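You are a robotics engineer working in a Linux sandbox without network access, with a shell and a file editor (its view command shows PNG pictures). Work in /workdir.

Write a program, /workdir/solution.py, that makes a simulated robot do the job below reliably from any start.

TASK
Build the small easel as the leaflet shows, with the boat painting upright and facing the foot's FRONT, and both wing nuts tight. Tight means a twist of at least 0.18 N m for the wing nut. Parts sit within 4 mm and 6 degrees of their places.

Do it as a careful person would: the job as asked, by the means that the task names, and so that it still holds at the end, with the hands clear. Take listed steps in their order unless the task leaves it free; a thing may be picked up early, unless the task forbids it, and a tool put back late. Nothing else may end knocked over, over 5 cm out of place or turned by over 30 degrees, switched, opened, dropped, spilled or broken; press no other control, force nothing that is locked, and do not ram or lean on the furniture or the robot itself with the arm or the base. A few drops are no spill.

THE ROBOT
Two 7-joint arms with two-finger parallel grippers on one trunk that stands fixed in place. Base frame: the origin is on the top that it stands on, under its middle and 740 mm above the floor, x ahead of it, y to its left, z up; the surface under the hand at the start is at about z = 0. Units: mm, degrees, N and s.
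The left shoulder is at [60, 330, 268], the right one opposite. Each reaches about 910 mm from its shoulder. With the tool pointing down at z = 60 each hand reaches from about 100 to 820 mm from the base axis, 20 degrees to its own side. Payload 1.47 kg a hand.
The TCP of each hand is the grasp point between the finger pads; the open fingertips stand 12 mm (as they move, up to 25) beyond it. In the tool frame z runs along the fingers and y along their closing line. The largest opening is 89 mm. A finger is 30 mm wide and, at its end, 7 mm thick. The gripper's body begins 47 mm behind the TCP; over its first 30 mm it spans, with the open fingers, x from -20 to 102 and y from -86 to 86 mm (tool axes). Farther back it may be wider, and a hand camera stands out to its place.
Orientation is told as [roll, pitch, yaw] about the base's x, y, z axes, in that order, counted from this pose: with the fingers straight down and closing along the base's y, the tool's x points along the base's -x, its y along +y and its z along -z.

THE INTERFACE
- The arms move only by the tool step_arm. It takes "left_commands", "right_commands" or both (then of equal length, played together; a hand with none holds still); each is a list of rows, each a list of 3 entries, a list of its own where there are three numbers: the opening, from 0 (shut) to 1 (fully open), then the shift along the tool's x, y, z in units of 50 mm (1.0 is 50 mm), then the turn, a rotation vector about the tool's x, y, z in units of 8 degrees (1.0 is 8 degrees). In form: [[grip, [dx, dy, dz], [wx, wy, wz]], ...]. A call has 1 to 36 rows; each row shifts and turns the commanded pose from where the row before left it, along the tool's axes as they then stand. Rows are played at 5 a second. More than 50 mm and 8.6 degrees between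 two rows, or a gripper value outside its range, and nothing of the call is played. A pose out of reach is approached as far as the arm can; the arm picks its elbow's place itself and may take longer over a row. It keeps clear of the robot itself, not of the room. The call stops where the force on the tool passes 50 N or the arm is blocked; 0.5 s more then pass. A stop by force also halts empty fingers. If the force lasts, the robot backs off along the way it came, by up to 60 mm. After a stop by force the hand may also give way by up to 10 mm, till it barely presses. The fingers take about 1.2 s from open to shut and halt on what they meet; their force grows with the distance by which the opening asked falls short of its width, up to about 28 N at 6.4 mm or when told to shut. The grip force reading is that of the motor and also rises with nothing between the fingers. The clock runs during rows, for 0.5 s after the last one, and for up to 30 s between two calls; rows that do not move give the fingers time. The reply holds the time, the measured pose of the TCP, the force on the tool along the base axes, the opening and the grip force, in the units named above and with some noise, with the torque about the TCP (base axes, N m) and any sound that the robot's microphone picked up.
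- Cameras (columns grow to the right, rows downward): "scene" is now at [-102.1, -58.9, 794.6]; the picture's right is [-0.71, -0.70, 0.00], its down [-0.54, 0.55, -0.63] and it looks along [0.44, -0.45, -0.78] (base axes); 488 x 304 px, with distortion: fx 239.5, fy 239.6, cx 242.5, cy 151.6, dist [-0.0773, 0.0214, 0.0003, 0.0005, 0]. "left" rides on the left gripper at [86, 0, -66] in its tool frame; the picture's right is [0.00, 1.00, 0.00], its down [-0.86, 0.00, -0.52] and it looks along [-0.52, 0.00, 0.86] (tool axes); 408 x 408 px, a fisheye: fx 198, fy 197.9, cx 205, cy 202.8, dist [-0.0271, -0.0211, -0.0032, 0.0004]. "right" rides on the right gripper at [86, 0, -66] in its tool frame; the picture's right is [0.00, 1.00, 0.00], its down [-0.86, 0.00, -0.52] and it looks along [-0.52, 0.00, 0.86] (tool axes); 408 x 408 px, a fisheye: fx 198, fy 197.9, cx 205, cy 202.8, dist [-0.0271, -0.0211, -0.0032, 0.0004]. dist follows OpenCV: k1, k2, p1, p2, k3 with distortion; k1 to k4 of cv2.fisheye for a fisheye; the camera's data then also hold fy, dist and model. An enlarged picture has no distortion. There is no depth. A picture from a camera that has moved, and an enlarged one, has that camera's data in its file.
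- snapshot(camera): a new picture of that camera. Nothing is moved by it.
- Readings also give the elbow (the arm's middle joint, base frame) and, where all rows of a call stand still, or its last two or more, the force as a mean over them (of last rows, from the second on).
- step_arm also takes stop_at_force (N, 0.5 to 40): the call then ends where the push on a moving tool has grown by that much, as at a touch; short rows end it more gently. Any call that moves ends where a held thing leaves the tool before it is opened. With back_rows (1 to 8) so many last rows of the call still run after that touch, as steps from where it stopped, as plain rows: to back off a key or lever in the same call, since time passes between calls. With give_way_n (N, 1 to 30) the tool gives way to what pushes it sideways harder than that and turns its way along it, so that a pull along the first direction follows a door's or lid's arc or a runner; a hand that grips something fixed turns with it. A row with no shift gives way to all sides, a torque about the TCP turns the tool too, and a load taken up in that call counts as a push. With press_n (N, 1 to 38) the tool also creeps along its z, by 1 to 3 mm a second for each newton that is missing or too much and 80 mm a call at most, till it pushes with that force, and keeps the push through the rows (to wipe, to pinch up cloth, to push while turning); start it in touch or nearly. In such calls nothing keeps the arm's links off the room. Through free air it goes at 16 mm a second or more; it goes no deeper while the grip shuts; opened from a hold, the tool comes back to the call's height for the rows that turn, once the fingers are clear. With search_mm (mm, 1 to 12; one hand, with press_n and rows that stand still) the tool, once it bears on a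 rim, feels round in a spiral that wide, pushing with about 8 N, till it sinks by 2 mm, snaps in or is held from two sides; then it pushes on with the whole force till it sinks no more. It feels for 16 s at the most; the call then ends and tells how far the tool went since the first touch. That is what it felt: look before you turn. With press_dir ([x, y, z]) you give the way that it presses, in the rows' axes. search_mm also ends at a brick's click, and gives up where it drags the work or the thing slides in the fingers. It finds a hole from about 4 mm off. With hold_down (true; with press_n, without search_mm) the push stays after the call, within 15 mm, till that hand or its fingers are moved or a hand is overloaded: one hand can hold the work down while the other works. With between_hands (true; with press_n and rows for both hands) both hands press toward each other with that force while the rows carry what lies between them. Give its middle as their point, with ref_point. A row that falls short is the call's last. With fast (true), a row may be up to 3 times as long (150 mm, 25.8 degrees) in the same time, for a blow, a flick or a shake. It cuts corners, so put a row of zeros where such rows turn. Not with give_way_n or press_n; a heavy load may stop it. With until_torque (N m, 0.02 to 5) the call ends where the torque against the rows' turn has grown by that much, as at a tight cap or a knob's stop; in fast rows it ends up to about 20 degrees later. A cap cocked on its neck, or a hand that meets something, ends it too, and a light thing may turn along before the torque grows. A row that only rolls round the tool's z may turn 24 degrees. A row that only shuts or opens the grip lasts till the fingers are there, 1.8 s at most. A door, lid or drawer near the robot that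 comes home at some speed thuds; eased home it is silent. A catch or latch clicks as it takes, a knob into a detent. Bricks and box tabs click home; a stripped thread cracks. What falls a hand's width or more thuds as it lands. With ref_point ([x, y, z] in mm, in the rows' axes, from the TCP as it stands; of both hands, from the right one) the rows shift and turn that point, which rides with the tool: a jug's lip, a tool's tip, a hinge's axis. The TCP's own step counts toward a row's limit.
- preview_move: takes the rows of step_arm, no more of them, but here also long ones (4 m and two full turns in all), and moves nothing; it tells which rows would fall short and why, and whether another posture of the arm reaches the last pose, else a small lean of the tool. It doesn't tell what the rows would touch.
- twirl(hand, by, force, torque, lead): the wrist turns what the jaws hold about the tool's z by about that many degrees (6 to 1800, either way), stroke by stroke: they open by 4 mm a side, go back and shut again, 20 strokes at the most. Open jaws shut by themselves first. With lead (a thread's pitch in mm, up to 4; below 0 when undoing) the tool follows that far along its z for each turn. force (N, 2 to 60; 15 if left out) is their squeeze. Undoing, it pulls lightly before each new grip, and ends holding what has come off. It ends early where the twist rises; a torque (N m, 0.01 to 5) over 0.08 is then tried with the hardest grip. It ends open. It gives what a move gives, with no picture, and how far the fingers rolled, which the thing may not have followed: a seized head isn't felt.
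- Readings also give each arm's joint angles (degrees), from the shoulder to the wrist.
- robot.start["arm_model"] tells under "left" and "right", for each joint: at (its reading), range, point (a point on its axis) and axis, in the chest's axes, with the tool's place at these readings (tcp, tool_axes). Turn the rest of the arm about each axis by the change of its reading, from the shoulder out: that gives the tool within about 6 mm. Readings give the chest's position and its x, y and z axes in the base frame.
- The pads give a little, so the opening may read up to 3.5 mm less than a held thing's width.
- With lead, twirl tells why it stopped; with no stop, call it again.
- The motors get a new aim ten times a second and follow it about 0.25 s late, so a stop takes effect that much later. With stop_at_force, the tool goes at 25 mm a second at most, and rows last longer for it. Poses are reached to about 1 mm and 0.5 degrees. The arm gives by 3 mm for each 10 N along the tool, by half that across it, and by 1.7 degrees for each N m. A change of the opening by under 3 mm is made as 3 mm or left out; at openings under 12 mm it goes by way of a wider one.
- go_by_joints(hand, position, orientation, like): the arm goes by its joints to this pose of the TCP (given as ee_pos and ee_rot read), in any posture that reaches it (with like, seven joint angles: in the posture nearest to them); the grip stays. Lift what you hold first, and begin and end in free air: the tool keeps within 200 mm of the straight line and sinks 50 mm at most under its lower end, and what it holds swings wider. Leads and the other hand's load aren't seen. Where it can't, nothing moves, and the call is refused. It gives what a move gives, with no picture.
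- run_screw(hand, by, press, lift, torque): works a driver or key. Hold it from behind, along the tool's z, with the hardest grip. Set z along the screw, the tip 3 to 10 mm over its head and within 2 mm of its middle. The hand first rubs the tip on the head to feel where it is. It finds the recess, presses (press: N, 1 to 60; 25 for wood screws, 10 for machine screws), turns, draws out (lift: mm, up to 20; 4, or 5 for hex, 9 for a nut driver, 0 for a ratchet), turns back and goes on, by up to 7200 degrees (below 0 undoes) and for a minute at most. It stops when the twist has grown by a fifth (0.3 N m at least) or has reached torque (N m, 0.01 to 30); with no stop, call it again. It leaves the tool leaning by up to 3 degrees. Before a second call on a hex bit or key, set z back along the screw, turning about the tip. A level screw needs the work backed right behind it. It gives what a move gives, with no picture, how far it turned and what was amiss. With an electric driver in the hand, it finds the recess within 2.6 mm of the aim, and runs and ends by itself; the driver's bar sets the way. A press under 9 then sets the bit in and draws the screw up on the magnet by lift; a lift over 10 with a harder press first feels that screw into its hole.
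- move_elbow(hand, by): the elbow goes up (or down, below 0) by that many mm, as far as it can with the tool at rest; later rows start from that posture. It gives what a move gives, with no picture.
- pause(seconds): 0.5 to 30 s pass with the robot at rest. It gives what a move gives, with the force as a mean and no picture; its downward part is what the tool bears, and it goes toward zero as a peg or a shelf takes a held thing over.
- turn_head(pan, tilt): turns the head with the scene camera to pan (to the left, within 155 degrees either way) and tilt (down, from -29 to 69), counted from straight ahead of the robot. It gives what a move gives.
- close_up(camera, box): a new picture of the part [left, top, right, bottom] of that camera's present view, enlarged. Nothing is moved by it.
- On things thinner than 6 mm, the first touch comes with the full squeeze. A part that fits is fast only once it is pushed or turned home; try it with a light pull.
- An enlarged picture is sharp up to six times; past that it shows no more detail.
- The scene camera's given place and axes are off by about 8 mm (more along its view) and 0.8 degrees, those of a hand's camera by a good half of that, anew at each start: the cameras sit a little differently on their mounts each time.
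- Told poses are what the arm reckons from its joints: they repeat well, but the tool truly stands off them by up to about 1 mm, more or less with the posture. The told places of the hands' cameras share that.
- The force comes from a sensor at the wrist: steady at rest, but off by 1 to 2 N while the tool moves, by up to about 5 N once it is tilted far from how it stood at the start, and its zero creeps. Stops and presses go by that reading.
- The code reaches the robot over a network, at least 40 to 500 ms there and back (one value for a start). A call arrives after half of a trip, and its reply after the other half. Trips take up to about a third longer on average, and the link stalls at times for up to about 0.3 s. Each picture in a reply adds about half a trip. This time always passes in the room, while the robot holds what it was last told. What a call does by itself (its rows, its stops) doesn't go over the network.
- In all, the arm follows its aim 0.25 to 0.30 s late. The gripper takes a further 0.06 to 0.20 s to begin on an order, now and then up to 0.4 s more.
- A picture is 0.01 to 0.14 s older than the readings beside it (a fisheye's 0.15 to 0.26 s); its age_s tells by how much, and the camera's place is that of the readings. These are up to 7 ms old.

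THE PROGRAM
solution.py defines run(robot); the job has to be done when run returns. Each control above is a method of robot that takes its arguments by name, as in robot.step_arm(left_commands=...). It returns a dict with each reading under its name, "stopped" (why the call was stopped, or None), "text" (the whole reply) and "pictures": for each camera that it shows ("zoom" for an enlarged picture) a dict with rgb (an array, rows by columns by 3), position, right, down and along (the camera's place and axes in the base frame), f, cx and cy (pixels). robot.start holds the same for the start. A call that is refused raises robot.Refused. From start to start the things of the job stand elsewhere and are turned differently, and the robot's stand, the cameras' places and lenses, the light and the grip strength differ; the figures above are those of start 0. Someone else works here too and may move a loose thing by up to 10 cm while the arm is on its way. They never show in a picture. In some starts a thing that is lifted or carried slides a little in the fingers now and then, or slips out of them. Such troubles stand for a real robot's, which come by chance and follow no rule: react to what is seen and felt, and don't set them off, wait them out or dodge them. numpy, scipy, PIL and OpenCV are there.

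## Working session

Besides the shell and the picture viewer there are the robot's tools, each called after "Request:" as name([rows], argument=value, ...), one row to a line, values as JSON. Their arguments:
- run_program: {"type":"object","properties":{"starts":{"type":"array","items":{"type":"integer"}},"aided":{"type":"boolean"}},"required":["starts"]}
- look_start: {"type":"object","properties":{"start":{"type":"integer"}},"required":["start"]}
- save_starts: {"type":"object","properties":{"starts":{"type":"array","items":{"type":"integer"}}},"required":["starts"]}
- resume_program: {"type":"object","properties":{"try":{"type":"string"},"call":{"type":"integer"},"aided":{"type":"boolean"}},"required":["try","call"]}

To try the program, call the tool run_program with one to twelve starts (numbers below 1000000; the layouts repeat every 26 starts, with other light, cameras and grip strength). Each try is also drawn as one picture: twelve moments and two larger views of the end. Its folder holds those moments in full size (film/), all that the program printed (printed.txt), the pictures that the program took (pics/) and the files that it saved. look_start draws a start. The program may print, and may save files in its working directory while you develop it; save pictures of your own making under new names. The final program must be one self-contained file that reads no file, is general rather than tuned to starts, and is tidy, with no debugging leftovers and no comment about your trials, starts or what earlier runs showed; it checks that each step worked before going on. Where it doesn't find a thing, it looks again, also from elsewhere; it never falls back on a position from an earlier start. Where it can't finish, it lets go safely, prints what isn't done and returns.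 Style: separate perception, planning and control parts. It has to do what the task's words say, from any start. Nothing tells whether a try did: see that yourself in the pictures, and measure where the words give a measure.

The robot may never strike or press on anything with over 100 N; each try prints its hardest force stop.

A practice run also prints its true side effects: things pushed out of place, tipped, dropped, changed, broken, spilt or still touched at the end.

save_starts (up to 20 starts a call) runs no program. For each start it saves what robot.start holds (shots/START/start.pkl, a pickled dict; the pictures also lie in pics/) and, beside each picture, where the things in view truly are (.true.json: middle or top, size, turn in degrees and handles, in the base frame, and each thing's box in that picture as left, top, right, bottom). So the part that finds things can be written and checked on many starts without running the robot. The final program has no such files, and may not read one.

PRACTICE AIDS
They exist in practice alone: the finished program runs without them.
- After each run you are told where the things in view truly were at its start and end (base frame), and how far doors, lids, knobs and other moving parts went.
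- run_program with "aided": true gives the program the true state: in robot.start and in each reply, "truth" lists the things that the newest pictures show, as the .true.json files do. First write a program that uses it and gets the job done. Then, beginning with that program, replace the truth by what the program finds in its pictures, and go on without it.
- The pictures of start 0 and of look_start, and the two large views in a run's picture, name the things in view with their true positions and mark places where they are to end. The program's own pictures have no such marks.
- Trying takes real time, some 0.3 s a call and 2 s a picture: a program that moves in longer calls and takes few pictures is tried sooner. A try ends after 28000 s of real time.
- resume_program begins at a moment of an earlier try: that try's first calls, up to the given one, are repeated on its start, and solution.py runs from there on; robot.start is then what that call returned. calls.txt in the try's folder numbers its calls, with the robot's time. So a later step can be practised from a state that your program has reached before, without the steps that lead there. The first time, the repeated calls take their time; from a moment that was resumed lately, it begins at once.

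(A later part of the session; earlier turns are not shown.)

```bash
cd /workdir/dev; cat src/h_control.py src/i_worker.py
```

```text
# ======================================================================================
# Control, part 1: one arm, its jaws and its camera
# ======================================================================================

class Setback(Exception):
    """A move or a step did not go as it should."""


class Arm:
    ROWS_A_CALL = 36

    def __init__(self, robot, hand):
        self.robot, self.hand = robot, hand
        self.readings = robot.start
        self.chain = Chain(robot.start, hand)
        self.lens = View(robot.start['pictures'][hand])
        self.mount = np.eye(4)
        self.grip = 1.0
        self.at_rest = True
        self.aim = self.tool

    def _read(self, name):
        return np.array(self.readings[f'{self.hand}_{name}'], float)

    @property
    def tool(self):
        return pose(self._read('ee_pos'), Rotation.from_euler('xyz', self._read('ee_rot'), degrees=True).as_matrix() @ TOOL_DOWN)

    @property
    def posture(self):
        return self._read('joint angles')

    @property
    def roll(self):
        return self.chain.roll(self.posture)

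    @property
    def opening(self):
        return float(self._read('gripper_width'))

    @property
    def force(self):
        return self._read('contact_force')

    @property
    def torque(self):
        return self._read('ft_torque')

    def _move(self, control, **arguments):
        """Returns why the move was stopped, or None."""
        self.readings = control(**arguments)
        self.at_rest = False
        return self.readings['stopped']

    def rest(self):
        if not self.at_rest:
            self.readings = self.robot.pause(seconds=0.5)
            self.at_rest = True

    def row(self, motion=np.eye(4)):
        return [self.grip, (motion[:3, 3] / 50).tolist(), (rotation_vector(motion) / 8).tolist()]

    def play(self, rows, **options):
        for first in range(0, len(rows), self.ROWS_A_CALL):
            stopped = self._move(self.robot.step_arm, **{f'{self.hand}_commands': rows[first:first + self.ROWS_A_CALL]}, **options)
            if stopped:
                return stopped
        return None

    def follow(self, poses, **options):
        """Lead the tool through the poses. The rows start from the pose last aimed at, which is finer than the arm's steps."""
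        poses = [self.aim] + list(poses)
        stopped = self.play([self.row(inverse(a) @ b) for a, b in zip(poses, poses[1:])], **options)
        self.aim = poses[-1]
        if stopped:
            way = np.vstack([line(a, b, 0.2) for a, b in zip(poses, poses[1:])])
            misses = np.linalg.norm((way - self.tool)[:, :3] * [30, 30, 30, 1], axis=(1, 2))
            self.aim = way[misses.argmin()] if misses.min() < 1.5 else self.tool
        return stopped

    def glide(self, goal, step=20.0, **options):
        """Move the tool in a straight line, `step` mm a row at most."""
        distance, angle = apart(self.aim, goal)
        count = int(max(distance / step, angle / 6)) + 1
        return self.follow([between(self.aim, goal, (k + 1) / count) for k in range(count)], **options)

    def hold_at(self, goal):
        """Bring the tool to rest at a nearby pose in free air, as closely as the arm can."""
        for _ in range(3):
            if self.glide(goal, step=10):
                raise Setback('the hand met something')
            self.rest()
            distance, angle = apart(self.tool, goal)
            if distance < 1.0 and angle < 0.6:
                return
            print('resync', round(distance, 2), round(angle, 2))  # DEV
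            self.aim = self.tool
        if distance > 2.5 or angle > 1.5:
            raise Setback('the arm falls short of its aim')

    def swing(self, posture):
        """Go by the joints, in pieces short enough for the way to be the planned one."""
        start = self.posture
        pieces = int(np.max(np.abs(posture - start) / [35, 30, 35, 35, 60, 50, 100])) + 1
        for first, last in itertools.pairwise(np.linspace(start, posture, pieces + 1)):
            tools = self.chain.forward(np.linspace(first, last, int(np.abs(last - first).max() / 2.5) + 2))[0]
            angles = Rotation.from_matrix(tools[-1, :3, :3] @ TOOL_DOWN).as_euler('xyz', degrees=True)
            before, self.aim = self.aim, tools[-1]
            try:
                stopped = self._move(self.robot.go_by_joints, hand=self.hand, position=tools[-1, :3, 3].tolist(),
                                     orientation=angles.tolist(), like=last.tolist())
            except self.robot.Refused:
                print('REFUSED', first.round(), last.round())  # DEV
                self.aim = before
                stopped = self.follow(tools[1:])
            if stopped:
                self.aim = self.tool
                raise Setback(f'the arm was stopped on its way: {stopped}')

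    def jaws(self, opening):
        self.grip = float(np.clip(opening / WIDEST, 0, 1))
        self.play([self.row()])

    def _view(self, picture):
        return View(picture, self.mount, [(hand_shape(round(self.opening)), self.tool)])

    def snapshot(self):
        self.rest()
        return self._view(self.robot.snapshot(camera=self.hand)['pictures'][self.hand])

    def close_up(self, points, margin=8):
        """An enlarged picture of the part of the view where the points lie."""
        self.rest()
        pixels = self.lens.pixels(apply(inverse(self.tool @ CAMERA @ self.mount), points))
        pixels = np.clip(pixels, 30, self.lens.size - 30)
        half = np.clip(np.ptp(pixels, axis=0).max() / 2 + margin, 30, 140)
        middle = np.clip((pixels.min(0) + pixels.max(0)) / 2, half + 8, self.lens.size - half - 8)
        frame = np.r_[middle - half, middle + half].round().astype(int).tolist()
        return self._view(self.robot.close_up(camera=self.hand, box=frame)['pictures']['zoom'])


# ======================================================================================
# Control, part 2: getting about, looking, taking and putting down
# ======================================================================================

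# How far a thing may have moved in the fingers, and how much better a picture must bear that out to be believed.
SLIDES = [([0.6, 0.5, 0.6, 0.3, 0.4, 0.3], 0), ([0.7, 0.6, 5, 0.4, 4, 0.3], 0.04), ([6, 0.7, 6, 0.5, 6, 0.5], 0.1)]
SWINGS = [([0.5, 0.5, 0.3, 0.3, 2.5, 0.3], 0)]


class Worker:
    """The working arm, with what it knows of the things on the table."""

    def __init__(self, robot):
        self.arm, self.idle = Arm(robot, 'right'), Arm(robot, 'left')
        self.scene = Scene()
        self.planner = Planner(self.arm.chain, trunk_boxes(self.arm.chain, self.idle.chain), self.scene)
        self.held = self.hold = None
        self.way_out, self.way_back = [], None

    @property
    def bulk(self):
        hand = hand_boxes(round(self.arm.opening))
        return hand + self.held.kind.shape.boxes.at(inverse(self.hold.tool)) if self.held else hand

    # ---- getting about

    def travel(self, posture):
        arm = self.arm
        way = self.planner.way(arm.posture, posture, self.bulk, self.planner.obstacles([self.held]))
        if way is None:
            raise Setback('there is no free way for the arm')
        departure, postures, arrival = way
        self.glide(departure)
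        for posture in postures:
            arm.swing(posture)
            self.check_hold()
        self.glide(arrival)

    def glide(self, goal, **options):
        distance, angle = apart(self.arm.aim, goal)
        stopped = self.arm.glide(goal, **options) if distance > 1.5 or angle > 1 else None
        self.check_hold()
        if stopped:
            raise Setback(f'the hand was stopped: {stopped}')

    def visit(self, target, distance, slants, **choice):
        """Go where the camera sees the target; tells whether there is such a place."""
        postures = self.planner.stations(target, distance, slants, self.bulk, **choice)
        if not len(postures):
            return False
        effort = self.planner.strain(postures) + np.abs(postures - self.arm.posture).max(1) / 40
        self.travel(postures[effort.argmin()])
        return True

    # ---- looking

    def pictures(self, *spots, wide=True):
        """A wide picture, and a close-up of each set of points."""
        views = [self.arm.snapshot()] if wide else []
        views += [self.arm.close_up(points) for points in spots]
        for view in views if self.held else ():
            view.blockers.append((self.held.kind.shape, self.arm.tool @ inverse(self.hold.tool)))
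        return views

    def sight(self, thing, around, wide=True):
        """Measure a thing from where the hand is; tells whether it is about where it was thought to be."""
        points = apply(thing.pose, thing.kind.shape.edges[:, :3])
        away = np.linalg.norm(points - around, axis=1)
        views = self.pictures(points[away < max(100, away.min() + 40)], wide=wide)
        fit = measure(thing, views, self.scene, 2 + 1.5 * thing.doubt)
        note('sight', thing, fit, views)  # DEV
        if fit.support < 0.5:
            return False
        self.scene.move(thing, fit.pose)
        thing.doubt = min(thing.doubt, 1.0)
        return True

    def measure_hold(self, ways=SLIDES):
        """Measure how the held thing sits between the fingers, and whether it has slid in one of these ways."""
        shape = self.held.kind.shape
        self.arm.rest()
        tool = self.arm.tool
        points = apply(inverse(self.hold.tool), shape.edges[:, :3])
        view = self.arm.close_up(apply(tool, points[points[:, 0] > min(10, points[:, 0].max() - 30)]), margin=20)
        guess, pivot = tool @ inverse(self.hold.tool), tool @ shift(z=fingertip_depth(self.hold.width) - 6)
        pivot = pivot @ turn(Y, np.degrees(np.arctan2(-tool[2, 0], -tool[2, 2])))
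        fits = [fit_shape(shape, guess, [view], spread, pivot) for spread, _ in ways]
        print('   ', [(round(float(f.support), 2), round(float(f.merit), 3), pose_twist(inverse(pivot) @ f.pose @ inverse(guess) @ pivot)[::2].round(1).tolist()) for f in fits])  # DEV
        fit = fits[np.argmax([fit.merit - margin for fit, (_, margin) in zip(fits, ways)])]
        self.held.pose = guess  # DEV
        note('hold' if fit is fits[0] else 'SLID', self.held, fit, [view], pivot)  # DEV
        if fit.support < 0.45:
            raise Setback(f'the {self.held.kind.name} does not sit in the fingers as it should')
        self.held.pose, self.hold = fit.pose, replace(self.hold, tool=inverse(fit.pose) @ tool)

    # ---- taking and putting down

    @property
    def holding(self):
        return self.held is not None and -min(6, self.hold.width / 2) < self.arm.opening - self.hold.width < 2.5

    def check_hold(self):
        if self.held:
            self.held.pose = self.arm.tool @ inverse(self.hold.tool)
            if not self.holding:
                raise Setback(f'the {self.held.kind.name} is not between the fingers')

    def reach_round(self, transfer):
        """Take a last look at the thing, and lower the open fingers round it."""
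        arm, thing, grasp = self.arm, transfer.thing, transfer.grasp
        planned = thing.pose @ grasp.tool
        self.travel(transfer.hover)
        arm.jaws(transfer.opening + 10)
        if not self.sight(thing, planned[:3, 3]):
            raise Setback(f'the {thing.kind.name} is not where it was')
        tool = level(thing.pose, thing.kind) @ grasp.tool
        if max(apart(tool, planned)) > 10:
            raise Setback(f'the {thing.kind.name} has moved')
        arm.jaws(transfer.opening)
        arm.hold_at(raised(tool, 30))
        if arm.glide(tool, stop_at_force=6):
            note('touch', arm.tool[2, 3] - tool[2, 3], arm.force)  # DEV
            if arm.tool[2, 3] > tool[2, 3] + 2.5:
                raise Setback(f'the fingers met something over the {thing.kind.name}')
        if not self.sight(thing, tool[:3, 3], wide=False):
            raise Setback(f'the {thing.kind.name} has gone from between the fingers')

    def close_on(self, thing, grasp):
        arm = self.arm
        arm.jaws(0)
        arm.rest()
        grip = inverse(thing.pose) @ arm.tool
        centred = grip @ shift(y=(inverse(grip) @ grasp.tool)[1, 3])
        self.held, self.hold = thing, replace(grasp, tool=pose(centred[:3, 3], grasp.tool[:3, :3]))
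        note('closed', arm.opening, arm.force, pose_twist(inverse(grasp.tool) @ grip))  # DEV
        self.check_hold()

    def take(self, transfer):
        self.reach_round(transfer)
        self.way_back = transfer.hover, transfer.thing.pose
        self.close_on(transfer.thing, transfer.grasp)
        self.glide(raised(self.arm.aim, 45), step=12)

    def withdraw(self):
        clear = self.planner.escape(self.arm.aim, self.bulk, self.planner.obstacles([self.held]), self.arm.posture)
        self.glide(self.arm.aim @ shift(z=-40) if clear is None else clear, stop_at_force=4)

    def release(self, spare=8):
        """Open the fingers if they are shut, and draw the hand back."""
        if not self.arm.grip:
            self.arm.jaws(self.arm.opening + spare)
        self.held = self.hold = None
        self.way_out, self.way_back = [], None
        self.withdraw()

    def put_down(self, target):
        arm, thing = self.arm, self.held
        tool = letting_go(thing.kind, self.hold, target)
        arm.hold_at(raised(tool, 30))
        arm.glide(raised(tool, -4), step=4, stop_at_force=4)
        arm.rest()
        self.check_hold()
        note('put', pose_twist(inverse(target) @ thing.pose), arm.force)  # DEV
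        if arm.tool[2, 3] > tool[2, 3] + 6:
            raise Setback(f'something lies where the {thing.kind.name} was to go')
        thing.pose, thing.doubt = target, 1.0
        self.release()
        thing.doubt = 4.0
        if not self.sight(thing, self.arm.tool[:3, 3]):
            raise Setback(f'the {thing.kind.name} does not lie as it was meant to')

    def pull(self, transfer):
        arm, thing, grasp = self.arm, transfer.thing, transfer.grasp
        self.reach_round(transfer)
        if grasp.closes:
            arm.jaws(0)
        stopped = arm.glide(transfer.target @ grasp.tool, step=6, stop_at_force=20)
        arm.rest()
        note('pulled', stopped, arm.force, arm.opening)  # DEV
        slack = pose(unit(grasp.tool[:3, 2] * [1, 1, 0]) * (0 if grasp.closes else 5))
        self.scene.move(thing, level(arm.aim @ inverse(grasp.tool) @ slack, thing.kind))
        arm.jaws(transfer.opening)
        self.glide(raised(thing.pose @ slack @ inverse(thing.pose) @ arm.aim, HOVER))
        thing.doubt = 8.0
        if not self.sight(thing, arm.tool[:3, 3]):
            raise Setback(f'the {thing.kind.name} did not come along')

    def move(self, transfer):
        """Bring a thing to another place on the table."""
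        note('move', transfer.thing.kind.name, transfer.entry is None, transfer.cost, transfer.hover.round())  # DEV
        if transfer.entry is None:
            self.pull(transfer)
        else:
            self.take(transfer)
            self.travel(transfer.entry)
            self.measure_hold()
            self.put_down(transfer.target)

    def free_hand(self):
        """Lay back what the hand still holds, or else just open it and draw it back."""
        self.arm.rest()
        self.arm.aim = self.arm.tool
        way_out, self.way_out = self.way_out, []
        for tool in way_out if self.holding else ():
            self.glide(tool, stop_at_force=15)
        if self.holding and self.way_back:
            (hover, target), self.way_back = self.way_back, None
            self.travel(hover)
            self.put_down(target)
            return
        if self.holding:
            self.arm.glide(raised(self.arm.aim, -self.arm.aim[2, 3]), stop_at_force=4)
        if self.held:
            self.scene.remove(self.held)
        self.release()


def level(T, kind):
    """The nearest pose in which a thing of this kind lies flat, with its middle kept."""
    rests = [rest @ twin for rest in kind.rests for twin in kind.twins]
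    up = max((rest[2, :3] for rest in rests), key=lambda axis: axis @ T[2, :3])
    middle, axis = pose(apply(T, kind.shape.middle)), np.cross(T[:3, :3] @ up, Z)
    return middle @ turn(unit(axis), np.degrees(np.arcsin(np.linalg.norm(axis)))) @ inverse(middle) @ T
```

```bash
cd /workdir/dev; cat src/i_worker2.py src/j_job.py
```

```text
# ======================================================================================
# Control, part 3: looking round for the things
# ======================================================================================

class Scout(Worker):
    """Finds out where everything is, at the start and again after a setback."""

    TALLEST = 275
    AREA = box(-30, 1050, -1150, 450, 0, 0)
    ROUNDS = [(450, 500, -12, (-30, 0, 35, 65)), (210, 480, 10, (80, 35, -10)), (620, 450, 0, (-42, -17, 8, 33, 58))]
    SEARCHES = [((LEAFLET,), 0.2), (WOODEN, 0.35), ((HOLDER,), 0.12), ((PAINTING,), 0), ((NUT,), 0.2), ((CUP,), 0.2)]

    def __init__(self, robot):
        super().__init__(robot)
        self.parked = self.calibrated = False
        self.asides = itertools.cycle((0, 9, -6))
        self.overviews = []
        self.portraits = {}
        self.columns = self.planner.trunk[:3]

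    def make_room(self):
        """Lift both hands over all that may stand on the table, and park the left arm."""
        for arm, height in ((self.idle, 60), (self.arm, 40)):
            if arm.glide(raised(arm.tool, height), stop_at_force=15):
                raise Setback('a hand met something on its way up')
            if arm is self.idle:
                arm.swing(PARKED)
        self.parked = True

    def survey(self):
        """Look over the table from above, round by round, till nothing is missing; each time from a little elsewhere."""
        if not self.parked:
            self.make_room()
        self.planner.expect_unknown(0 if self.calibrated else self.TALLEST)
        self.overviews = []
        self.arm.jaws(WIDEST)
        aside = next(self.asides)
        for number, (reach, distance, slant, bearings) in enumerate(self.ROUNDS):
            for way in np.add(bearings, aside):
                target = (self.arm.chain.shoulder + apply(turn(Z, way), reach * X)) * [1, 1, 0]
                if self.visit(target, distance, [slant], bearings=way + np.array([180, 160, 200])):
                    self.overviews += self.pictures()
            if not number:
                self.forget_what_moved()
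            for kinds, least in self.SEARCHES:
                self.search(kinds, least)
            if not self.scene.missing():
                break
        if {LEAFLET, FOOT, HOLDER} & set(self.scene.missing()):
            raise Setback('not in sight: ' + ', '.join(kind.name for kind in self.scene.missing()))
        self.planner.expect_unknown(0)
        if not self.calibrated:
            self.calibrate()
        self.refine()

    def portray(self, things):
        """A wide and a close picture from high above the first of the things."""
        if not self.visit(things[0].middle * [1, 1, 0], 460, (-20, 0, 15, -35)):
            return []
        views = self.pictures(np.vstack([apply(thing.pose, thing.kind.shape.corners) for thing in things]))
        self.overviews.append(views[0])
        return views

    def forget_what_moved(self):
        for thing in [thing for thing in self.scene if thing.kind is not LEAFLET and thing.place is None]:
            fit = measure(thing, self.overviews, self.scene, 2.5)
            if fit.support < thing.kind.least_support or apart(fit.pose, thing.pose)[0] > 4:
                print('doubtful', thing.kind.name, round(fit.support, 2))  # DEV
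                fit = measure(thing, self.portray([thing]), self.scene, 5)
                if fit.support > thing.kind.least_support:
                    self.scene.move(thing, fit.pose)
                elif thing.kind is not FOOT or not any(other.place is not None for other in self.scene):
                    self.scene.remove(thing)

    def candidates(self, kinds, least):
        if kinds == [PAINTING]:
            return [Guess(PAINTING, 0, *holder.pose[:2, 3], bearing(holder.pose[:3, 0]), 1.0, 8.0) for holder in self.scene.of_kind(HOLDER)]
        screens = [(thing.kind.shape, thing.pose) for thing in self.scene if thing.middle[2] > 40 or thing.kind is FOOT]
        table = TableMap(self.overviews, self.AREA, screens + [(Shape.of(self.columns), np.eye(4))])
        return sorted((guess for kind in kinds for guess in table.guesses(kind, least)), key=lambda guess: -guess.score)

    def search(self, kinds, least):
        """Look closely at the likeliest spots for those of the kinds that are missing."""
        kinds = [kind for kind in kinds if kind in self.scene.missing()]
        guesses = self.candidates(kinds, least) if kinds else []
        misses = 0
        while misses < 4:
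            taken = self.columns.at(np.eye(4), 20) + self.planner.things(self.scene.of_kind(HOLDER) if kinds == [PAINTING] else ())[1:]
            first = next((guess for guess in guesses if guess.kind in self.scene.missing() and not guess.overlaps(taken)), None)
            if first is None:
                return
            near = [guess for guess in guesses if guess.kind in self.scene.missing() and guess.overlaps(first.boxes)
                    and not guess.overlaps(taken)]
            rivals = [guess for guess in near if guess.score > 0.6 * first.score][:10]
            views = self.portray([guess.thing() for guess in rivals])
            thing = self.identify(rivals, views)
            if thing:
                self.scene.append(thing)
                self.portraits[thing] = views
            else:
                guesses = [guess for guess in guesses if guess not in near]
                misses += 1

    def identify(self, rivals, views):
        if rivals[0].kind is LEAFLET:
            found = leaflet_near(rivals[0].thing(), self.overviews)
            return None if found is None else Thing(LEAFLET, found, ROUGH)
        thing = recognise(rivals, views, self.scene)
        if thing and thing.kind is PAINTING:
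            for side in (0, -1, 1):
                if side and self.visit(thing.middle, 430, (35, 25), bearings=bearing(side * thing.pose[:3, 1]) + np.array([0, -30, 30, -55, 55])):
                    self.overviews += self.pictures()
                in_front = picture_faces_front(thing.pose, self.overviews, self.scene)
                if in_front is not None:
                    return replace(thing, pose=thing.pose @ turn(Z, 0 if in_front else 180))
            return None
        return thing

    def calibrate(self):
        """Find how the camera sits on its mount, by looking at the foot from all round."""
        foot = self.scene.foot
        groups = []
        for slant, distance, count in ((31, 230, 4), (0, 230, 1), (52, 260, 2)):
            for sector in np.arange(count) * 360 / count:
                if self.visit(foot.middle, distance, [slant], bearings=sector + np.linspace(0, 200 / count, 5)):
                    groups.append(self.pictures(apply(foot.pose, FOOT.shape.corners), wide=False))
        found = calibrate(FOOT.shape, foot.pose, groups)
        if found is None:
            raise Setback('the camera could not be checked against the foot')
        self.arm.mount, foot.pose = found
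        foot.doubt = 0.5
        self.calibrated = True

    def refine(self):
        """Measure the newly found things again in their pictures, now with the camera's true place."""
        for view in self.overviews + sum(self.portraits.values(), []):
            view.mount = self.arm.mount
        for thing in [thing for thing in self.scene if thing.doubt >= ROUGH]:
            if thing.kind is LEAFLET:
                found = leaflet_near(thing, self.overviews)
                if found is not None:
                    thing.pose, thing.doubt = found, 5.0
            else:
                lowest = apply(thing.pose, thing.kind.shape.corners)[:, 2].min()
                thing.pose, thing.doubt = raised(level(thing.pose, thing.kind), 8 * (thing.kind is PAINTING) - lowest), 1.5
                thing.pose = measure(thing, self.portraits[thing], self.scene, 7).pose


# ======================================================================================
# The job: the leaflet's steps
# ======================================================================================

ATTEMPTS = 8
LAST_ROLL = 85
TIGHT = 0.3
ASIDE = {RAIL: (60, 40, 25), UPRIGHT: (40, 25), LEDGE: (85, 60, 40), PAINTING: (40, 25), CLAMP: (85, 60, 40),
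         HEAD_RAIL: (75, 55, 35), NUT: (40, 25), CUP: (40, 25, 15)}
SOCKET_SHAPES = {UPRIGHT: make_upright().shape.drop_edges(lambda x, y, z: z < 160)}


class Builder(Scout):
    """Puts the easel together, part by part."""

    def __init__(self, robot):
        super().__init__(robot)
        self.tight = []

    def sockets(self, kind, place):
        """The built things that a part goes onto, each with the point of it that the part meets first."""
        if kind in (RAIL, UPRIGHT):
            points = along_x((-SPAN, SPAN), 55, 28) if kind is RAIL else [place[:3, 3] + 22 * Z]
            return [(self.scene.foot, np.array(points))]
        if kind in (PAINTING, CUP):
            ledge, = self.scene.built(LEDGE)
            points = along_x((-SPAN, SPAN), -3, 12) if kind is PAINTING else [(place[0, 3], -3, 12)]
            return [(ledge, np.array(points))]
        return [(upright, np.array([(0, 0, 222)])) for upright in self.scene.built(UPRIGHT)
                if kind is not NUT or upright.place[0, 3] == place[0, 3]]

    def aim(self, place, target):
        """Look at the sockets from both sides, the part in hand, and tell the pose that the part is to take."""
        arm, kind = self.arm, self.held.kind
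        sockets = self.sockets(kind, place)
        turned = pose(axes=(inverse(self.scene.foot.pose) @ target)[:3, :3])
        entry = kind.waiting(target) @ self.hold.tool
        obstacles = self.planner.obstacles([self.held])
        spots = [apply(host.pose, point) + box_corners(box(-20, 20, -20, 20, -20, 14)) for host, points in sockets for point in points]
        views = []
        for side in (1, -1):
            for offset, rise in itertools.product(ASIDE[kind], (10, -8)):
                aside = raised(entry, rise) @ shift(y=side * offset)
                way = line(arm.tool, aside)
                if (self.planner.tool_room(way, self.bulk, obstacles).min() > 3
                        and self.planner.can_follow(way, arm.posture, obstacles) is not None):
                    self.glide(aside)
                    views += self.pictures(*spots, wide=False)
                    break
        self.glide(entry)
        views = views or self.pictures(*spots, wide=False)
        for host, points in sockets:
            pivot = pose(apply(host.pose, points).mean(0))
            shape = SOCKET_SHAPES.get(host.kind, host.kind.shape)
            fit = fit_shape(shape, host.pose, views, [2.5, 2.5, 1, 0.3, 0.3, 0.8], pivot, self.scene.around(host, self.held))
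            note('socket', host, fit, views, pivot, shape)  # DEV
            if fit.support < 0.4:
                raise Setback(f'the {host.kind.name} is not where it was')
            host.pose = fit.pose
        seen = np.vstack([apply(host.pose, points) for host, points in sockets])
        meant = np.vstack([apply(np.eye(4) if host.place is None else host.place, points) for host, points in sockets])
        if len(seen) == 2:
            yaw = bearing(seen[1] - seen[0]) - bearing(meant[1] - meant[0])
        else:
            yaw = bearing((sockets[0][0] if kind is not NUT else self.scene.foot).pose[:3, 0])
        frame = pose(seen.mean(0)) @ turn(Z, yaw) @ pose(-meant.mean(0))
        return frame @ place @ turned

    def prepare(self):
        """Move whatever lies awkwardly for the steps to come."""
        for _ in range(8):
            transfer = self.planner.preparation()
            if transfer is None:
                break
            with self.wary_of(transfer):
                self.move(transfer)

    @contextlib.contextmanager
    def wary_of(self, transfer):
        """If the transfer fails, make the planner a little shy of its grasp."""
        ends = [T @ transfer.grasp.tool for T in (transfer.thing.pose, transfer.target)]
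        try:
            yield
        except Setback:
            self.planner.shunned += [(tool, 0.45) for tool in ends]
            raise

    def build_in(self, kind):
        if not self.scene.loose(kind):
            raise Setback(f'no loose {kind.name} is in sight')
        transfer = self.planner.next_fitting(kind)
        if transfer is None or transfer.cost > Planner.AWKWARD:
            self.prepare()
            transfer = self.planner.next_fitting(kind)
        if transfer is None:
            raise Setback(f'the arm has no way to fit the {kind.name}')
        thing, place = transfer.thing, nearest_place(self.scene, kind, transfer.target)
        note('plan', kind.name, transfer.grasp.cost, transfer.cost, transfer.opening, transfer.hover.round(), transfer.entry.round())  # DEV
        with self.wary_of(transfer):
            self.take(transfer)
            self.travel(transfer.entry)
            target = self.aim(place, transfer.target)
            self.measure_hold()
            idle_torque = self.arm.torque[2]
            self.lower(target)
        if kind is NUT:
            centre = apply(self.arm.aim, inverse(self.hold.tool)[:3, 3] * [1, 0, 1])
            target = pose((*centre[:2], target[2, 3])) @ turn(Z, bearing(thing.pose[:3, 0]))
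        thing.pose, thing.place, thing.doubt = target, place, 0.5
        self.held = None
        if kind is NUT:
            self.fasten(thing, idle_torque)
        self.release(42 if kind is NUT else 8)
        self.confirm(thing)

    def lower(self, target):
        """Lower the held part onto its seat; where it lands on a rim instead, feel round in a spiral."""
        arm, kind = self.arm, self.held.kind
        across = unit(arm.tool[:3, 1] * [1, 1, 0])
        height = kind.travel + 4
        self.way_out = [raised(target, kind.travel + 22) @ self.hold.tool, kind.waiting(target) @ self.hold.tool]
        self.glide(self.way_out[0])
        for k in range(12):
            ahead, aside = np.sqrt(k) * np.array([np.cos(2.4 * k), np.sin(2.4 * k)]) * kind.play
            tried = pose(ahead * np.cross(across, Z) + aside * across) @ target @ turn(Z, 0.3 * ((k + 1) % 3 - 1))
            seat = tried @ self.hold.tool
            arm.hold_at(raised(seat, height))
            stopped = arm.glide(raised(seat, -4), step=5, stop_at_force=6)
            arm.rest()
            self.check_hold()
            left = arm.tool[2, 3] - seat[2, 3]
            note('down', pose_twist(inverse(target) @ self.held.pose), arm.force, arm.torque, bool(stopped))  # DEV
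            if left < min(4, kind.travel / 2):
                self.glide(raised(arm.aim, arm.tool[2, 3] - arm.aim[2, 3]))
                self.measure_hold()
                return
            self.glide(raised(arm.aim, 4))
            if kind is UPRIGHT and abs(left - kind.travel) < 5:
                # The touch tells how far down the tenon reaches, so that the picture can tell how it has swung.
                self.hold, left = replace(self.hold, tool=raised(self.hold.tool, left - kind.travel)), kind.travel
                self.measure_hold(SWINGS)
            else:
                self.measure_hold()
            height = left + 4
        raise Setback(f'the {kind.name} does not go down into its place')

    def fasten(self, nut, idle_torque):
        """Run the gripped nut down its stud, half a turn at a time, and tighten it."""
        for _ in range(24):
            if self.arm.roll > LAST_ROLL - 10:
                self.grip_anew(nut)
            if self.turn_on(nut) and self.tighten(nut, idle_torque):
                self.tight.append(nut)
                return
        raise Setback('a wing nut does not come tight')

    def screw(self, nut, angle):
        """Reckon where a nut is after it was turned clockwise by the angle."""
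        lowest = (self.scene.foot.pose @ nut.place)[2, 3] - THREAD
        nut.pose = raised(nut.pose @ turn(Z, -angle), max(-PITCH * angle / 360, lowest - nut.pose[2, 3]))

    def turn_on(self, nut):
        """Turn the gripped nut as far as the wrist goes; tells whether it came to bear before that."""
        arm = self.arm
        axis, roll = pose(nut.pose[:3, 3]), arm.roll
        angles = np.linspace(0, LAST_ROLL - roll, int((LAST_ROLL - roll) / 8) + 2)[1:]
        stopped = arm.follow([axis @ turn(Z, -angle) @ inverse(axis) @ arm.aim for angle in angles], press_n=3, until_torque=0.07)
        self.screw(nut, arm.roll - roll)
        note('stroke', arm.tool[2, 3] - (nut.pose @ NUT.grasps[0].tool)[2, 3], arm.force, arm.torque, arm.roll, bool(stopped))  # DEV
        return bool(stopped)

    def grip_anew(self, nut):
        """Let go of the nut, turn back by half a turn and grip its wings again, a little higher if the hub was caught."""
        arm = self.arm
        arm.jaws(46)
        upright = pose(nut.pose[:3, 3] + (NUT.grasps[0].tool[2, 3] + 0.8) * Z, TOOL_DOWN)
        tool = upright @ turn(Z, bearing(-X) - bearing(arm.aim[:3, 0]))
        arm.aim = raised(arm.aim, arm.tool[2, 3] - arm.aim[2, 3])
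        if arm.follow([tool @ turn(Z, -angle) for angle in range(0, 181, 20)]):
            raise Setback('the fingers met something beside the wing nut')
        for _ in range(3):
            arm.jaws(0)
            if abs(arm.opening - NUT.grasps[0].width) < 2.5:
                return
            note('hub', arm.opening)  # DEV
            arm.jaws(46)
            nut.pose = raised(nut.pose, 2)
            self.glide(raised(arm.aim, 2))
        raise Setback('the wings of the nut are not between the fingers')

    def tighten(self, nut, idle_torque):
        """Turn the nut on in small steps, pressing down so that the easel stays put; tells whether it came tight."""
        arm = self.arm
        arm.aim, roll, twist = arm.tool, arm.roll, 0
        arm.play([arm.row()] * 6, press_n=10)
        while twist < TIGHT and arm.roll < roll + 60 and not arm.follow([arm.aim @ turn(Z, 2.5)]):
            arm.rest()
            twist = arm.torque[2] - idle_torque
            note('tighten', arm.force, arm.torque, arm.roll, arm.opening)  # DEV
        self.screw(nut, arm.roll - roll)
        arm.aim = raised(arm.aim, arm.tool[2, 3] - arm.aim[2, 3] - 0.3 * arm.force[2])
        self.glide(raised(arm.aim, 3))
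        return twist >= TIGHT

    def refasten(self, nut):
        """Take hold again of a nut that was left slack on its stud, and fasten it."""
        transfer = self.planner.regripping(nut)
        if transfer is None:
            raise Setback('the arm has no way to a slack wing nut')
        self.reach_round(transfer)
        idle_torque = self.arm.torque[2]
        self.arm.jaws(0)
        nut.pose, nut.doubt = pose((*self.arm.aim[:2, 3], nut.pose[2, 3])) @ turn(Z, bearing(self.arm.aim[:3, 0])), 0.5
        self.fasten(nut, idle_torque)
        self.release(42)

    def confirm(self, part):
        """See that a part which was just let go has stayed in its place; if in doubt, look from all round."""
        placed = part.pose
        seen = self.sight(part, self.arm.tool[:3, 3])
        (distance, angle), part.pose = apart(placed, part.pose), placed
        note('confirm', seen, distance, angle)  # DEV
        if not seen or distance > 3:
            self.inspect_easel()

    def inspect_easel(self):
        """Look at the easel from all round, and count as built just those parts that are seen in their places."""
        scene, foot = self.scene, self.scene.foot
        due = [Thing(kind, foot.pose @ place, 0.5, place) for kind in scene.steps_left()[:1] if kind in scene.missing()
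               for place in scene.free_places(kind)]
        built = scene.with_riders(foot)
        corners = np.vstack([apply(part.pose, part.kind.shape.corners) for part in built + due])
        views = []
        self.arm.jaws(WIDEST)
        for way in bearing(foot.pose[:3, 1]) + np.array([45, 135, 225, 315]):
            if self.visit((corners.min(0) + corners.max(0)) / 2, 380, (50, 35), bearings=way + np.array([0, -20, 20])):
                views += self.pictures(corners)
        keep('inspect', views)  # DEV
        fit = measure(foot, views, scene, 4)
        if fit.support < 0.5:
            raise Setback('the easel is not where it was')
        scene.move(foot, level(fit.pose, FOOT))
        astray = []
        for part in [part for part in built if part is not foot] + due:
            seen = seen_in_place(part, views, scene, 0.65 if part in due else 0.35)
            if seen is not None:
                part.pose = seen
                scene += [part] * (part in due)
            elif part in built:
                scene.remove(part)
                astray.append(part.kind.name)
        self.tight = [nut for nut in self.tight if nut.pose[2, 3] < (foot.pose @ nut.place)[2, 3] - THREAD / 2]
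        if astray:
            raise Setback('out of place: ' + ', '.join(astray))

    def slack_nuts(self):
        return [nut for nut in self.scene.built(NUT) if nut not in self.tight]

    def work(self):
        """Do what is left of the job, from whatever state a setback has left."""
        self.free_hand()
        self.survey()
        if len(self.scene.with_riders(self.scene.foot)) > 1 or self.scene.missing():
            self.inspect_easel()
        for nut in self.slack_nuts():
            self.refasten(nut)
        self.prepare()
        for kind in self.scene.steps_left():
            self.build_in(kind)
        self.inspect_easel()
        if self.undone():
            raise Setback('the last look shows work left to do')

    def undone(self):
        return ([f'the {kind.name} is not fitted' for kind in self.scene.steps_left()]
                + ['a wing nut is not tight' for _ in self.slack_nuts()])


def run(robot):
    robot = Spy(robot)  # DEV
    builder = Builder(robot)
    _B[0] = builder  # DEV
    for _ in range(ATTEMPTS):
        try:
            builder.work()
            break
        except (Setback, robot.Refused) as trouble:
            print(f'Setback: {trouble}.')
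            note('SETBACK', trouble, builder.arm.readings['stopped'], builder.arm.tool[:3, 3], builder.arm.opening)  # DEV
    else:
        with contextlib.suppress(Setback, robot.Refused):
            builder.free_hand()
    undone = builder.undone()
    print('Not done: ' + '; '.join(undone) + '.' if undone else 'The easel is built, and both wing nuts are tight.')
```

```bash
cd /workdir/dev; cat src/f_kinematics.py aid.py lib.py x9.py rep.py
```

```text
# ======================================================================================
# Planning, part 1: the arm's kinematics
# ======================================================================================

class Chain:
    """Forward and inverse kinematics of one arm, for many postures at once."""

    def __init__(self, readings, hand):
        model = readings['arm_model'][hand]
        chest = pose(readings['chest position'], np.array(readings['chest axes']).T)
        self.reference = np.array(model['at'], float)
        self.limits = np.array(model['range'], float)
        self.points = apply(chest, model['point'])
        self.axes = unit(np.array(model['axis']) @ chest[:3, :3].T)
        tool_axes = Rotation.from_matrix(np.array(model['tool_axes']).T).as_matrix()
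        self.tool = chest @ pose(model['tcp'], tool_axes)
        self.skew = np.array([np.cross(np.eye(3), axis) for axis in self.axes])
        self.shoulder = self.points[1]
        self.side = np.sign(self.axes[0, 2])

    def forward(self, postures):
        """The tool's poses, and each joint's place and axis."""
        angles = np.radians(np.atleast_2d(postures) - self.reference)
        count = len(angles)
        R, t = np.tile(np.eye(3), (count, 1, 1)), np.zeros((count, 3))
        places, axes = np.empty((2, count, 7, 3))
        for k, (point, skew) in enumerate(zip(self.points, self.skew)):
            places[:, k], axes[:, k] = R @ point + t, R @ self.axes[k]
            a = angles[:, k, None, None]
            R = R @ (np.eye(3) + np.sin(a) * skew + (1 - np.cos(a)) * (skew @ skew))
            t = places[:, k] - R @ point
        tools = np.tile(np.eye(4), (count, 1, 1))
        tools[:, :3, :3], tools[:, :3, 3] = R @ self.tool[:3, :3], R @ self.tool[:3, 3] + t
        return tools, places, axes

    def solve(self, goals, seeds, rounds=40):
        """Postures near the seeds that reach the goals, the third joint kept; and which ones do."""
        q = np.atleast_2d(seeds).astype(float)
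        goals = np.broadcast_to(goals, (len(q), 4, 4))
        error = np.zeros((len(q), 6))
        busy = np.arange(len(q))
        for _ in range(rounds):
            tools, places, axes = self.forward(q[busy])
            twist = Rotation.from_matrix(goals[busy, :3, :3] @ tools[:, :3, :3].transpose(0, 2, 1)).as_rotvec()
            error[busy] = np.c_[(goals[busy, :3, 3] - tools[:, :3, 3]) / 300, twist]
            J = np.concatenate([np.cross(axes, tools[:, None, :3, 3] - places) / 300, axes], 2)
            J[:, 2] = 0
            size = np.linalg.norm(error[busy], axis=1)
            damping = (1e-4 + 0.05 * size ** 2)[:, None, None] * np.eye(6)
            step = J @ np.linalg.solve(J.transpose(0, 2, 1) @ J + damping, error[busy, :, None])
            q[busy] += np.degrees(np.clip(step[..., 0], -0.5, 0.5))
            busy = busy[size > 1e-4]
            if not len(busy):
                break
        return q, np.linalg.norm(error, axis=1) < 1e-3

    def links(self, postures):
        """The room that the links take; their housings and struts stand out to one side."""
        _, places, axes = self.forward(postures)
        shoulder, elbow, wrist = places[:, 1], places[:, 3], places[:, 5]
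        upper, fore = (axes[:, k] * np.sign(np.sum(axes[:, k] * way, 1))[:, None]
                       for k, way in ((2, elbow - shoulder), (4, wrist - elbow)))
        inward = axes * self.side
        waist, knee, strut = shoulder + 135 * upper, wrist - 245 * fore, -68 * inward[:, 3]
        links = [(shoulder, shoulder + 75 * inward[:, 1]), (waist, waist - 60 * inward[:, 1]), (waist, shoulder + 250 * upper),
                 (elbow, elbow + strut), (elbow + strut, knee + strut), (knee + strut, knee), (knee, wrist),
                 (wrist - 110 * fore, wrist - 42 * inward[:, 5])]
        return capsules(*(np.concatenate(ends) for ends in zip(*links)), 48)

    def roll(self, posture):
        """The last joint's angle, counted so that it rises as the tool turns about its z."""
        tools, _, axes = self.forward(posture)
        return posture[6] * np.sign(axes[0, 6] @ tools[0, :3, 2])

    def slack(self, postures):
        """How far each posture is from the nearest joint limit, the elbow's aside."""
        return np.delete(np.minimum(postures - self.limits[:, 0], self.limits[:, 1] - postures), 3, -1).min(-1)

    def seeds(self, goals, swivel=0.0):
        """Rough elbow-up postures for the goals, with the wrist bent either way."""
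        goals = np.reshape(goals, (-1, 4, 4))
        wrists = goals[:, :3, 3] - 247 * goals[:, :3, 2] - self.shoulder
        side = self.side
        q = np.tile([0.0, 10, swivel, 100, 0, 60, 0], (len(goals), 1))
        q[:, 0] = side * np.degrees(np.arctan2(wrists[:, 1], wrists[:, 0])) - swivel
        span = np.clip(np.linalg.norm(wrists, axis=1), 150, 635)
        q[:, 3] = 157 - 2 * np.degrees(np.arcsin(span / 650)) + 46
        q[:, 1] = 100 - np.degrees(np.arcsin(np.clip(wrists[:, 2] / span, -1, 1))) - 0.55 * q[:, 3]
        _, _, axes = self.forward(q)
        forearm, hinge, aim = side * axes[:, 4], axes[:, 5], goals[:, :3, 2]
        q[:, 4] = side * np.degrees(np.arctan2(np.sum(aim * hinge, 1), np.sum(aim * np.cross(hinge, forearm), 1)))
        q[:, 5] = np.degrees(np.arccos(np.clip(np.sum(aim * forearm, 1), -1, 1)))
        other = q.copy()
        other[:, 4] -= 180 * np.where(q[:, 4] > 0, 1, -1)
        other[:, 5] *= -1
        q = np.stack([q, other], 1).reshape(-1, 7)
        left = self.forward(q)[0][:, :3, :3].transpose(0, 2, 1) @ np.repeat(goals[:, :3, :3], 2, 0)
        q[:, 6] = side * np.degrees(np.arctan2(left[:, 1, 0], left[:, 0, 0]))
        return q

    def postures(self, goals, swivel=0.0):
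        """For each goal two postures, and which of them reach it."""
        goals = np.reshape(goals, (-1, 4, 4))
        q, reached = self.solve(np.repeat(goals, 2, 0), self.seeds(goals, swivel))
        return ((q + 180) % 360 - 180).reshape(-1, 2, 7), reached.reshape(-1, 2)

NAMES={'canvas clamp':CLAMP,'canvas holder':HOLDER,'dipper cup':CUP,'easel foot':FOOT,'easel ledge':LEDGE,'easel upright':UPRIGHT,'head rail':HEAD_RAIL,'leaflet':LEAFLET,'notched back rail':RAIL,'small boat painting':PAINTING,'wing nut':NUT}
def things_of(tr):
    out=[]
    for t in tr:
        k=NAMES.get(t['name'])
        if k is None: continue
        x,y,z=t['centre']
        if k is LEAFLET: out.append(Thing(k,shift(x,y)@turn(Z,t['yaw']),5)); continue
        T=k.resting(x,y,t['yaw'],1 if (k is NUT and t['tilt']>45) else 0)
        if k is PAINTING: T=raised(T,8)
        out.append(Thing(k,T,1.5))
    return out
np.set_printoptions(precision=2,suppress=True,linewidth=170)
_n=[0]
import builtins
def out(*a,**k):
    k.pop('flush',None)
    with open('log.txt','a') as f: builtins.print(*a,file=f,**k)
def print(*a,**k):
    out(*a,**k)
    if str(a[0] if a else '').startswith(('Setback','Not done','The easel')): builtins.print(f'[{_calls[0]}]',*a,**k)
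def draw(view,items,k=1.5,others=()):
    im=cv2.resize(view.rgb,None,fx=k,fy=k,interpolation=cv2.INTER_CUBIC)
    for sh,T in items:
        sc=EdgeScan(view,sh,T,T,2,others)
        if sc.count:
            for p,o in zip(sc.pixels,sc.outline): cv2.circle(im,tuple(np.round((p*k+(k-1)/2)*8).astype(int)),7,(0,255,0) if o else (0,128,255),-1,cv2.LINE_AA,3)
    return im
KINDS=[FOOT,RAIL,UPRIGHT,LEDGE,PAINTING,CLAMP,HEAD_RAIL,NUT,CUP,HOLDER,LEAFLET]
DUMP=True; RESUME=None; _B=[None]; _calls=[0]
class Spy:
    def __init__(s,r): s._r=r; s.start=r.start; s.Refused=r.Refused
    def __getattr__(s,k):
        f=getattr(s._r,k)
        def g(**a):
            try: return f(**a)
            finally: _calls[0]+=1
        return g
def checkpoint():
    import pickle
    b=_B[0]
    if b is None: return
    d=dict(things=[(KINDS.index(t.kind),t.pose,t.doubt,None if t.place is None else [i for i,P in enumerate(t.kind.places) if P is t.place][0]) for t in b.scene],
      mount=b.arm.mount,grip=b.arm.grip,held=None if b.held is None else b.scene.index(b.held),hold=None if b.hold is None else vars(b.hold),
      extra={k:v for k,v in vars(b).items() if isinstance(v,(np.ndarray,float,int))},table=getattr(b.planner,'table',None),lens={k:v for k,v in b.arm.lens.picture.items() if k!='rgb'})
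    with open('ck.pkl','ab') as f: pickle.dump((_calls[0],d),f)
def restore(robot,d):
    robot.start['pictures']={'right':dict(d['lens'],rgb=np.zeros((408,408,3),np.uint8)),'left':dict(d['lens'],rgb=np.zeros((408,408,3),np.uint8))}
    b=Builder(robot); _B[0]=b
    b.scene+=[Thing(KINDS[k],T,dd,None if p is None else KINDS[k].places[p]) for k,T,dd,p in d['things']]
    b.arm.mount,b.arm.grip=d['mount'],d['grip']; vars(b).update(d['extra'])
    if d['table'] is not None: b.planner.table=d['table']
    if d['held'] is not None: b.held,b.hold=b.scene[d['held']],Grasp(**d['hold'])
    return b
def note(tag,*a):
    checkpoint(); out(f'[{_calls[0]}]',end=' ')
    if len(a)>1 and isinstance(a[1],Fit):
        th,fit,views=a[:3]; P=a[3] if len(a)>3 else pose(th.middle); sh=a[4] if len(a)>4 else th.kind.shape
        _n[0]+=1
        out(f'{tag}#{_n[0]}',th.kind.name,'sup %.2f n %d'%(fit.support,fit.points),pose_twist(inverse(P)@fit.pose@inverse(th.pose)@P),flush=True)
        if tag in('hold','SLID') and DUMP:
            for t in _B[0].arm.readings.get('truth',[]):
                if NAMES.get(t['name']) is th.kind and np.linalg.norm(t['centre']-th.middle)<20: print('    truth-fit',(t['centre']-apply(fit.pose,th.kind.shape.middle))@P[:3,:3])
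        if DUMP:
            import pickle; pickle.dump(dict(kind=KINDS.index(th.kind),guess=th.pose,fit=fit.pose,pivot=P,views=[(v.picture,v.mount,v.blockers[0][1] if v.blockers else None) for v in views],opening=_B[0].arm.opening),open(f'n{_n[0]:03d}_{tag}.pkl','wb'))
        ims=[draw(v,[(sh,fit.pose)]) for v in views[:4]]
        if ims: cv2.imwrite(f'n{_n[0]:03d}_{tag}.jpg',np.hstack(ims)[:,:,::-1])
    else: out(tag,*[round(float(x),2) if isinstance(x,(float,np.floating)) else x for x in a],flush=True)
def aided_setup(robot):
    """both arms up, left parked, things from the truth"""
    robot=Spy(robot)
    if RESUME:
        import pickle,base64; _calls[0],d=pickle.loads(base64.b64decode(RESUME)); return restore(robot,d)
    b=_B[0]=Builder(robot); L=Arm(robot,'left'); tr={}
    def add(r):
        for t in r.get('truth',[]): tr[(t['name'],round(t['centre'][0]/10),round(t['centre'][1]/10))]=t
    add(robot.start)
    L.glide(raised(L.tool,50)); L.swing(PARKED)
    b.arm.readings=L.readings; b.arm.glide(raised(b.arm.tool,50))
    b.arm.swing(b.arm.chain.postures(pose((400,-250,380),TOOL_DOWN)@turn(Z,180))[0][0,0])
    add(robot.snapshot(camera='right')); add(robot.snapshot(camera='scene')); add(robot.snapshot(camera='left'))
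    b.scene+=things_of(tr.values()); print(len(b.scene),'things')
    return b
def keep(tag,views):
    import pickle; checkpoint()
    pickle.dump(dict(call=_calls[0],views=[(v.picture,v.mount,v.blockers[0][1] if v.blockers else None) for v in views],opening=_B[0].arm.opening),open(f'k{_calls[0]:04d}_{tag}.pkl','wb'))
import glob as _g
for _f in sorted(_g.glob('/workdir/dev/src/*.py')): exec(compile(open(_f).read(),_f,'exec'))
exec(open('/workdir/dev/aid.py').read())
print=builtins.print; out=lambda *a,**k:builtins.print(*a,**k)
from util import *
import pickle,time
from layouts import truth
def dump(run,n):
    d=pickle.load(open(_g.glob(f'/workdir/runs/{run}*/n{n:03d}_*.pkl')[0],'rb')); d['kind']=KINDS[d['kind']]
    d['views']=[View(p,m,[(hand_shape(round(d['opening'])),T)]) for p,m,T in d['views']]; return d
def start(s): return pickle.load(open(f'/workdir/shots/{s}/start.pkl','rb'))
def worst(pl,tools,bulk,without):
    b=bulk.at(tools); out=[]
    for t in pl.scene:
        if t in without: continue
        g=b.gaps(t.kind.shape.boxes.at(t.pose,t.doubt)); out.append((round(g.min(),1),t.kind.name,int(g.argmin()%len(bulk.radii))))
    for o,n in((pl.trunk,'trunk'),(TABLE,'table')): g=b.gaps(o); out.append((round(g.min(),1),n,int(g.argmin()%len(bulk.radii))))
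    return [(float(a),b,c) for a,b,c in sorted(out)[:2]]
def planner(scene,s=0):
    ch=Chain(start(s),'right'); return Planner(ch,trunk_boxes(ch,Chain(start(s),'left')),scene)
def setup(s):
    scene=Scene(things_of(truth(s)))
    for t in scene: t.doubt=5 if t.kind is LEAFLET else 1
    return scene,planner(scene,s)
def whypick(pl,th,grasps,n=8):
    ob=pl.obstacles([th]); k=0
    for g in sorted(grasps,key=lambda g:g.cost):
        tool=th.pose@g.tool
        if tool[2,2]>-.4: continue
        p=pl.picking(tool,ob,g.width); Q,ok=pl.chain.postures(tool)
        print('  pick %.1f'%g.cost,g.tool[:3,3].round(),'lean %.0f'%np.degrees(np.arcsin(tool[2,0])),p and round(p[2],1),worst(pl,line(raised(tool,55),tool),hand_boxes(g.width+6),[th]),Q[0,0].round(),ok[0,0],pl.arm_room(Q[0,:1],ob).round())
        k+=1
        if k>=n: break
def upto(s,n):
    scene,pl=setup(s); foot=scene.foot
    for kind in LEAFLET_STEPS[:n]:
        th=max(scene.loose(kind),key=lambda t:t.pose[2,2]); th.place=scene.free_places(kind)[0]; th.pose=foot.pose@th.place
    return scene,pl
def topview(scene,extra=(),k=.45,title=''):
    im=np.full((int(950*k),int(1300*k),3),255,np.uint8); P=lambda p:np.c_[(330-p[:,1])*k,(900-p[:,0])*k].astype(np.int32)
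    for r in(300,500,700): cv2.circle(im,tuple(P(np.array([[60,-330]]))[0].tolist()),int(r*k),(220,220,220))
    for t in scene:
        for s in t.kind.shape.solids: cv2.polylines(im,[cv2.convexHull(P(apply(t.pose,s)))],True,(0,0,0),1,cv2.LINE_AA)
    for b,c in extra:
        for F,h in zip(b.frames,b.halves): cv2.polylines(im,[cv2.convexHull(P(apply(F,box_corners(np.c_[-h,h]))))],True,c,1,cv2.LINE_AA)
    cv2.putText(im,title,(5,20),0,.6,(0,0,0)); return im
def ck(run,call=1e9):
    f=open(_g.glob(f'/workdir/runs/{run}*/ck.pkl')[0],'rb'); best=None
    while f.peek(1):
        c,d=pickle.load(f)
        if c<=call: best=d
    scene=Scene(Thing(KINDS[k],T,dd,None if p is None else KINDS[k].places[p]) for k,T,dd,p in best['things'])
    return scene,planner(scene),best
def surveys(): return sorted(_g.glob('/workdir/runs/04[12]_*/survey.pkl'),key=lambda f:int(f.split('start')[1].split('/')[0])%26)
def survey(f,calibrated=False):
    d=pickle.load(open(f,'rb')); m=d['mount'] if calibrated else None
    V=lambda l:[View(p,m,[(hand_shape(89),T)]) for p,T in l]
    d['start']=int(f.split('start')[1].split('/')[0])
    d['inner']=V(d['inner'][-4:]); d['outer']=V(d['outer']); d['close']=[(KINDS[k],T,V(l)) for k,T,l in d['close']]
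    d['things']=[Thing(KINDS[k],T) for k,T in d['things']]
    return d
def kept(run,call=None):
    fs=sorted(_g.glob(f'/workdir/runs/{run}*/k*_inspect.pkl')); f=fs[-1] if call is None else [f for f in fs if int(os.path.basename(f)[1:5])<=call][-1]
    d=pickle.load(open(f,'rb')); scene,pl,c=ck(run,d['call'])
    return scene,[View(p,m,[(hand_shape(round(d['opening'])),T)]) for p,m,T in d['views']]
def run(robot):
    b=aided_setup(robot); arm=b.arm; robot=arm.robot
    arm.grip=0.0
    foot=b.scene.foot
    cands=[foot.pose@P@tw for P in UPRIGHT.places for tw in UPRIGHT.twins]
    target=min(cands,key=lambda T:sum(apart(T,b.held.pose)))
    for _ in range(3):
        seat = target @shift(5,0) @ b.hold.tool
        arm.hold_at(raised(seat, 26))
        arm.glide(raised(seat, -4), step=5, stop_at_force=6)
        b.glide(raised(arm.aim, 4))
    b.lower(target)
import sys,glob,re
# rep.py RUN [pattern]: the telling lines of each try's log
pat=sys.argv[2] if len(sys.argv)>2 else 'SETBACK|doubtful|recognise|REFUSED|resync|touch|Not done|The easel'
for d in sorted(glob.glob(f'/workdir/runs/{sys.argv[1]}*'),key=lambda d:int(d.split('start')[1])):
    try: L=open(d+'/log.txt').read().splitlines()
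    except FileNotFoundError: continue
    s=int(d.split('start')[1]); print('==',d.split('/')[-1],'layout',s%26)
    for l in L:
        if re.search(pat,l): print('  ',l[:170])
```

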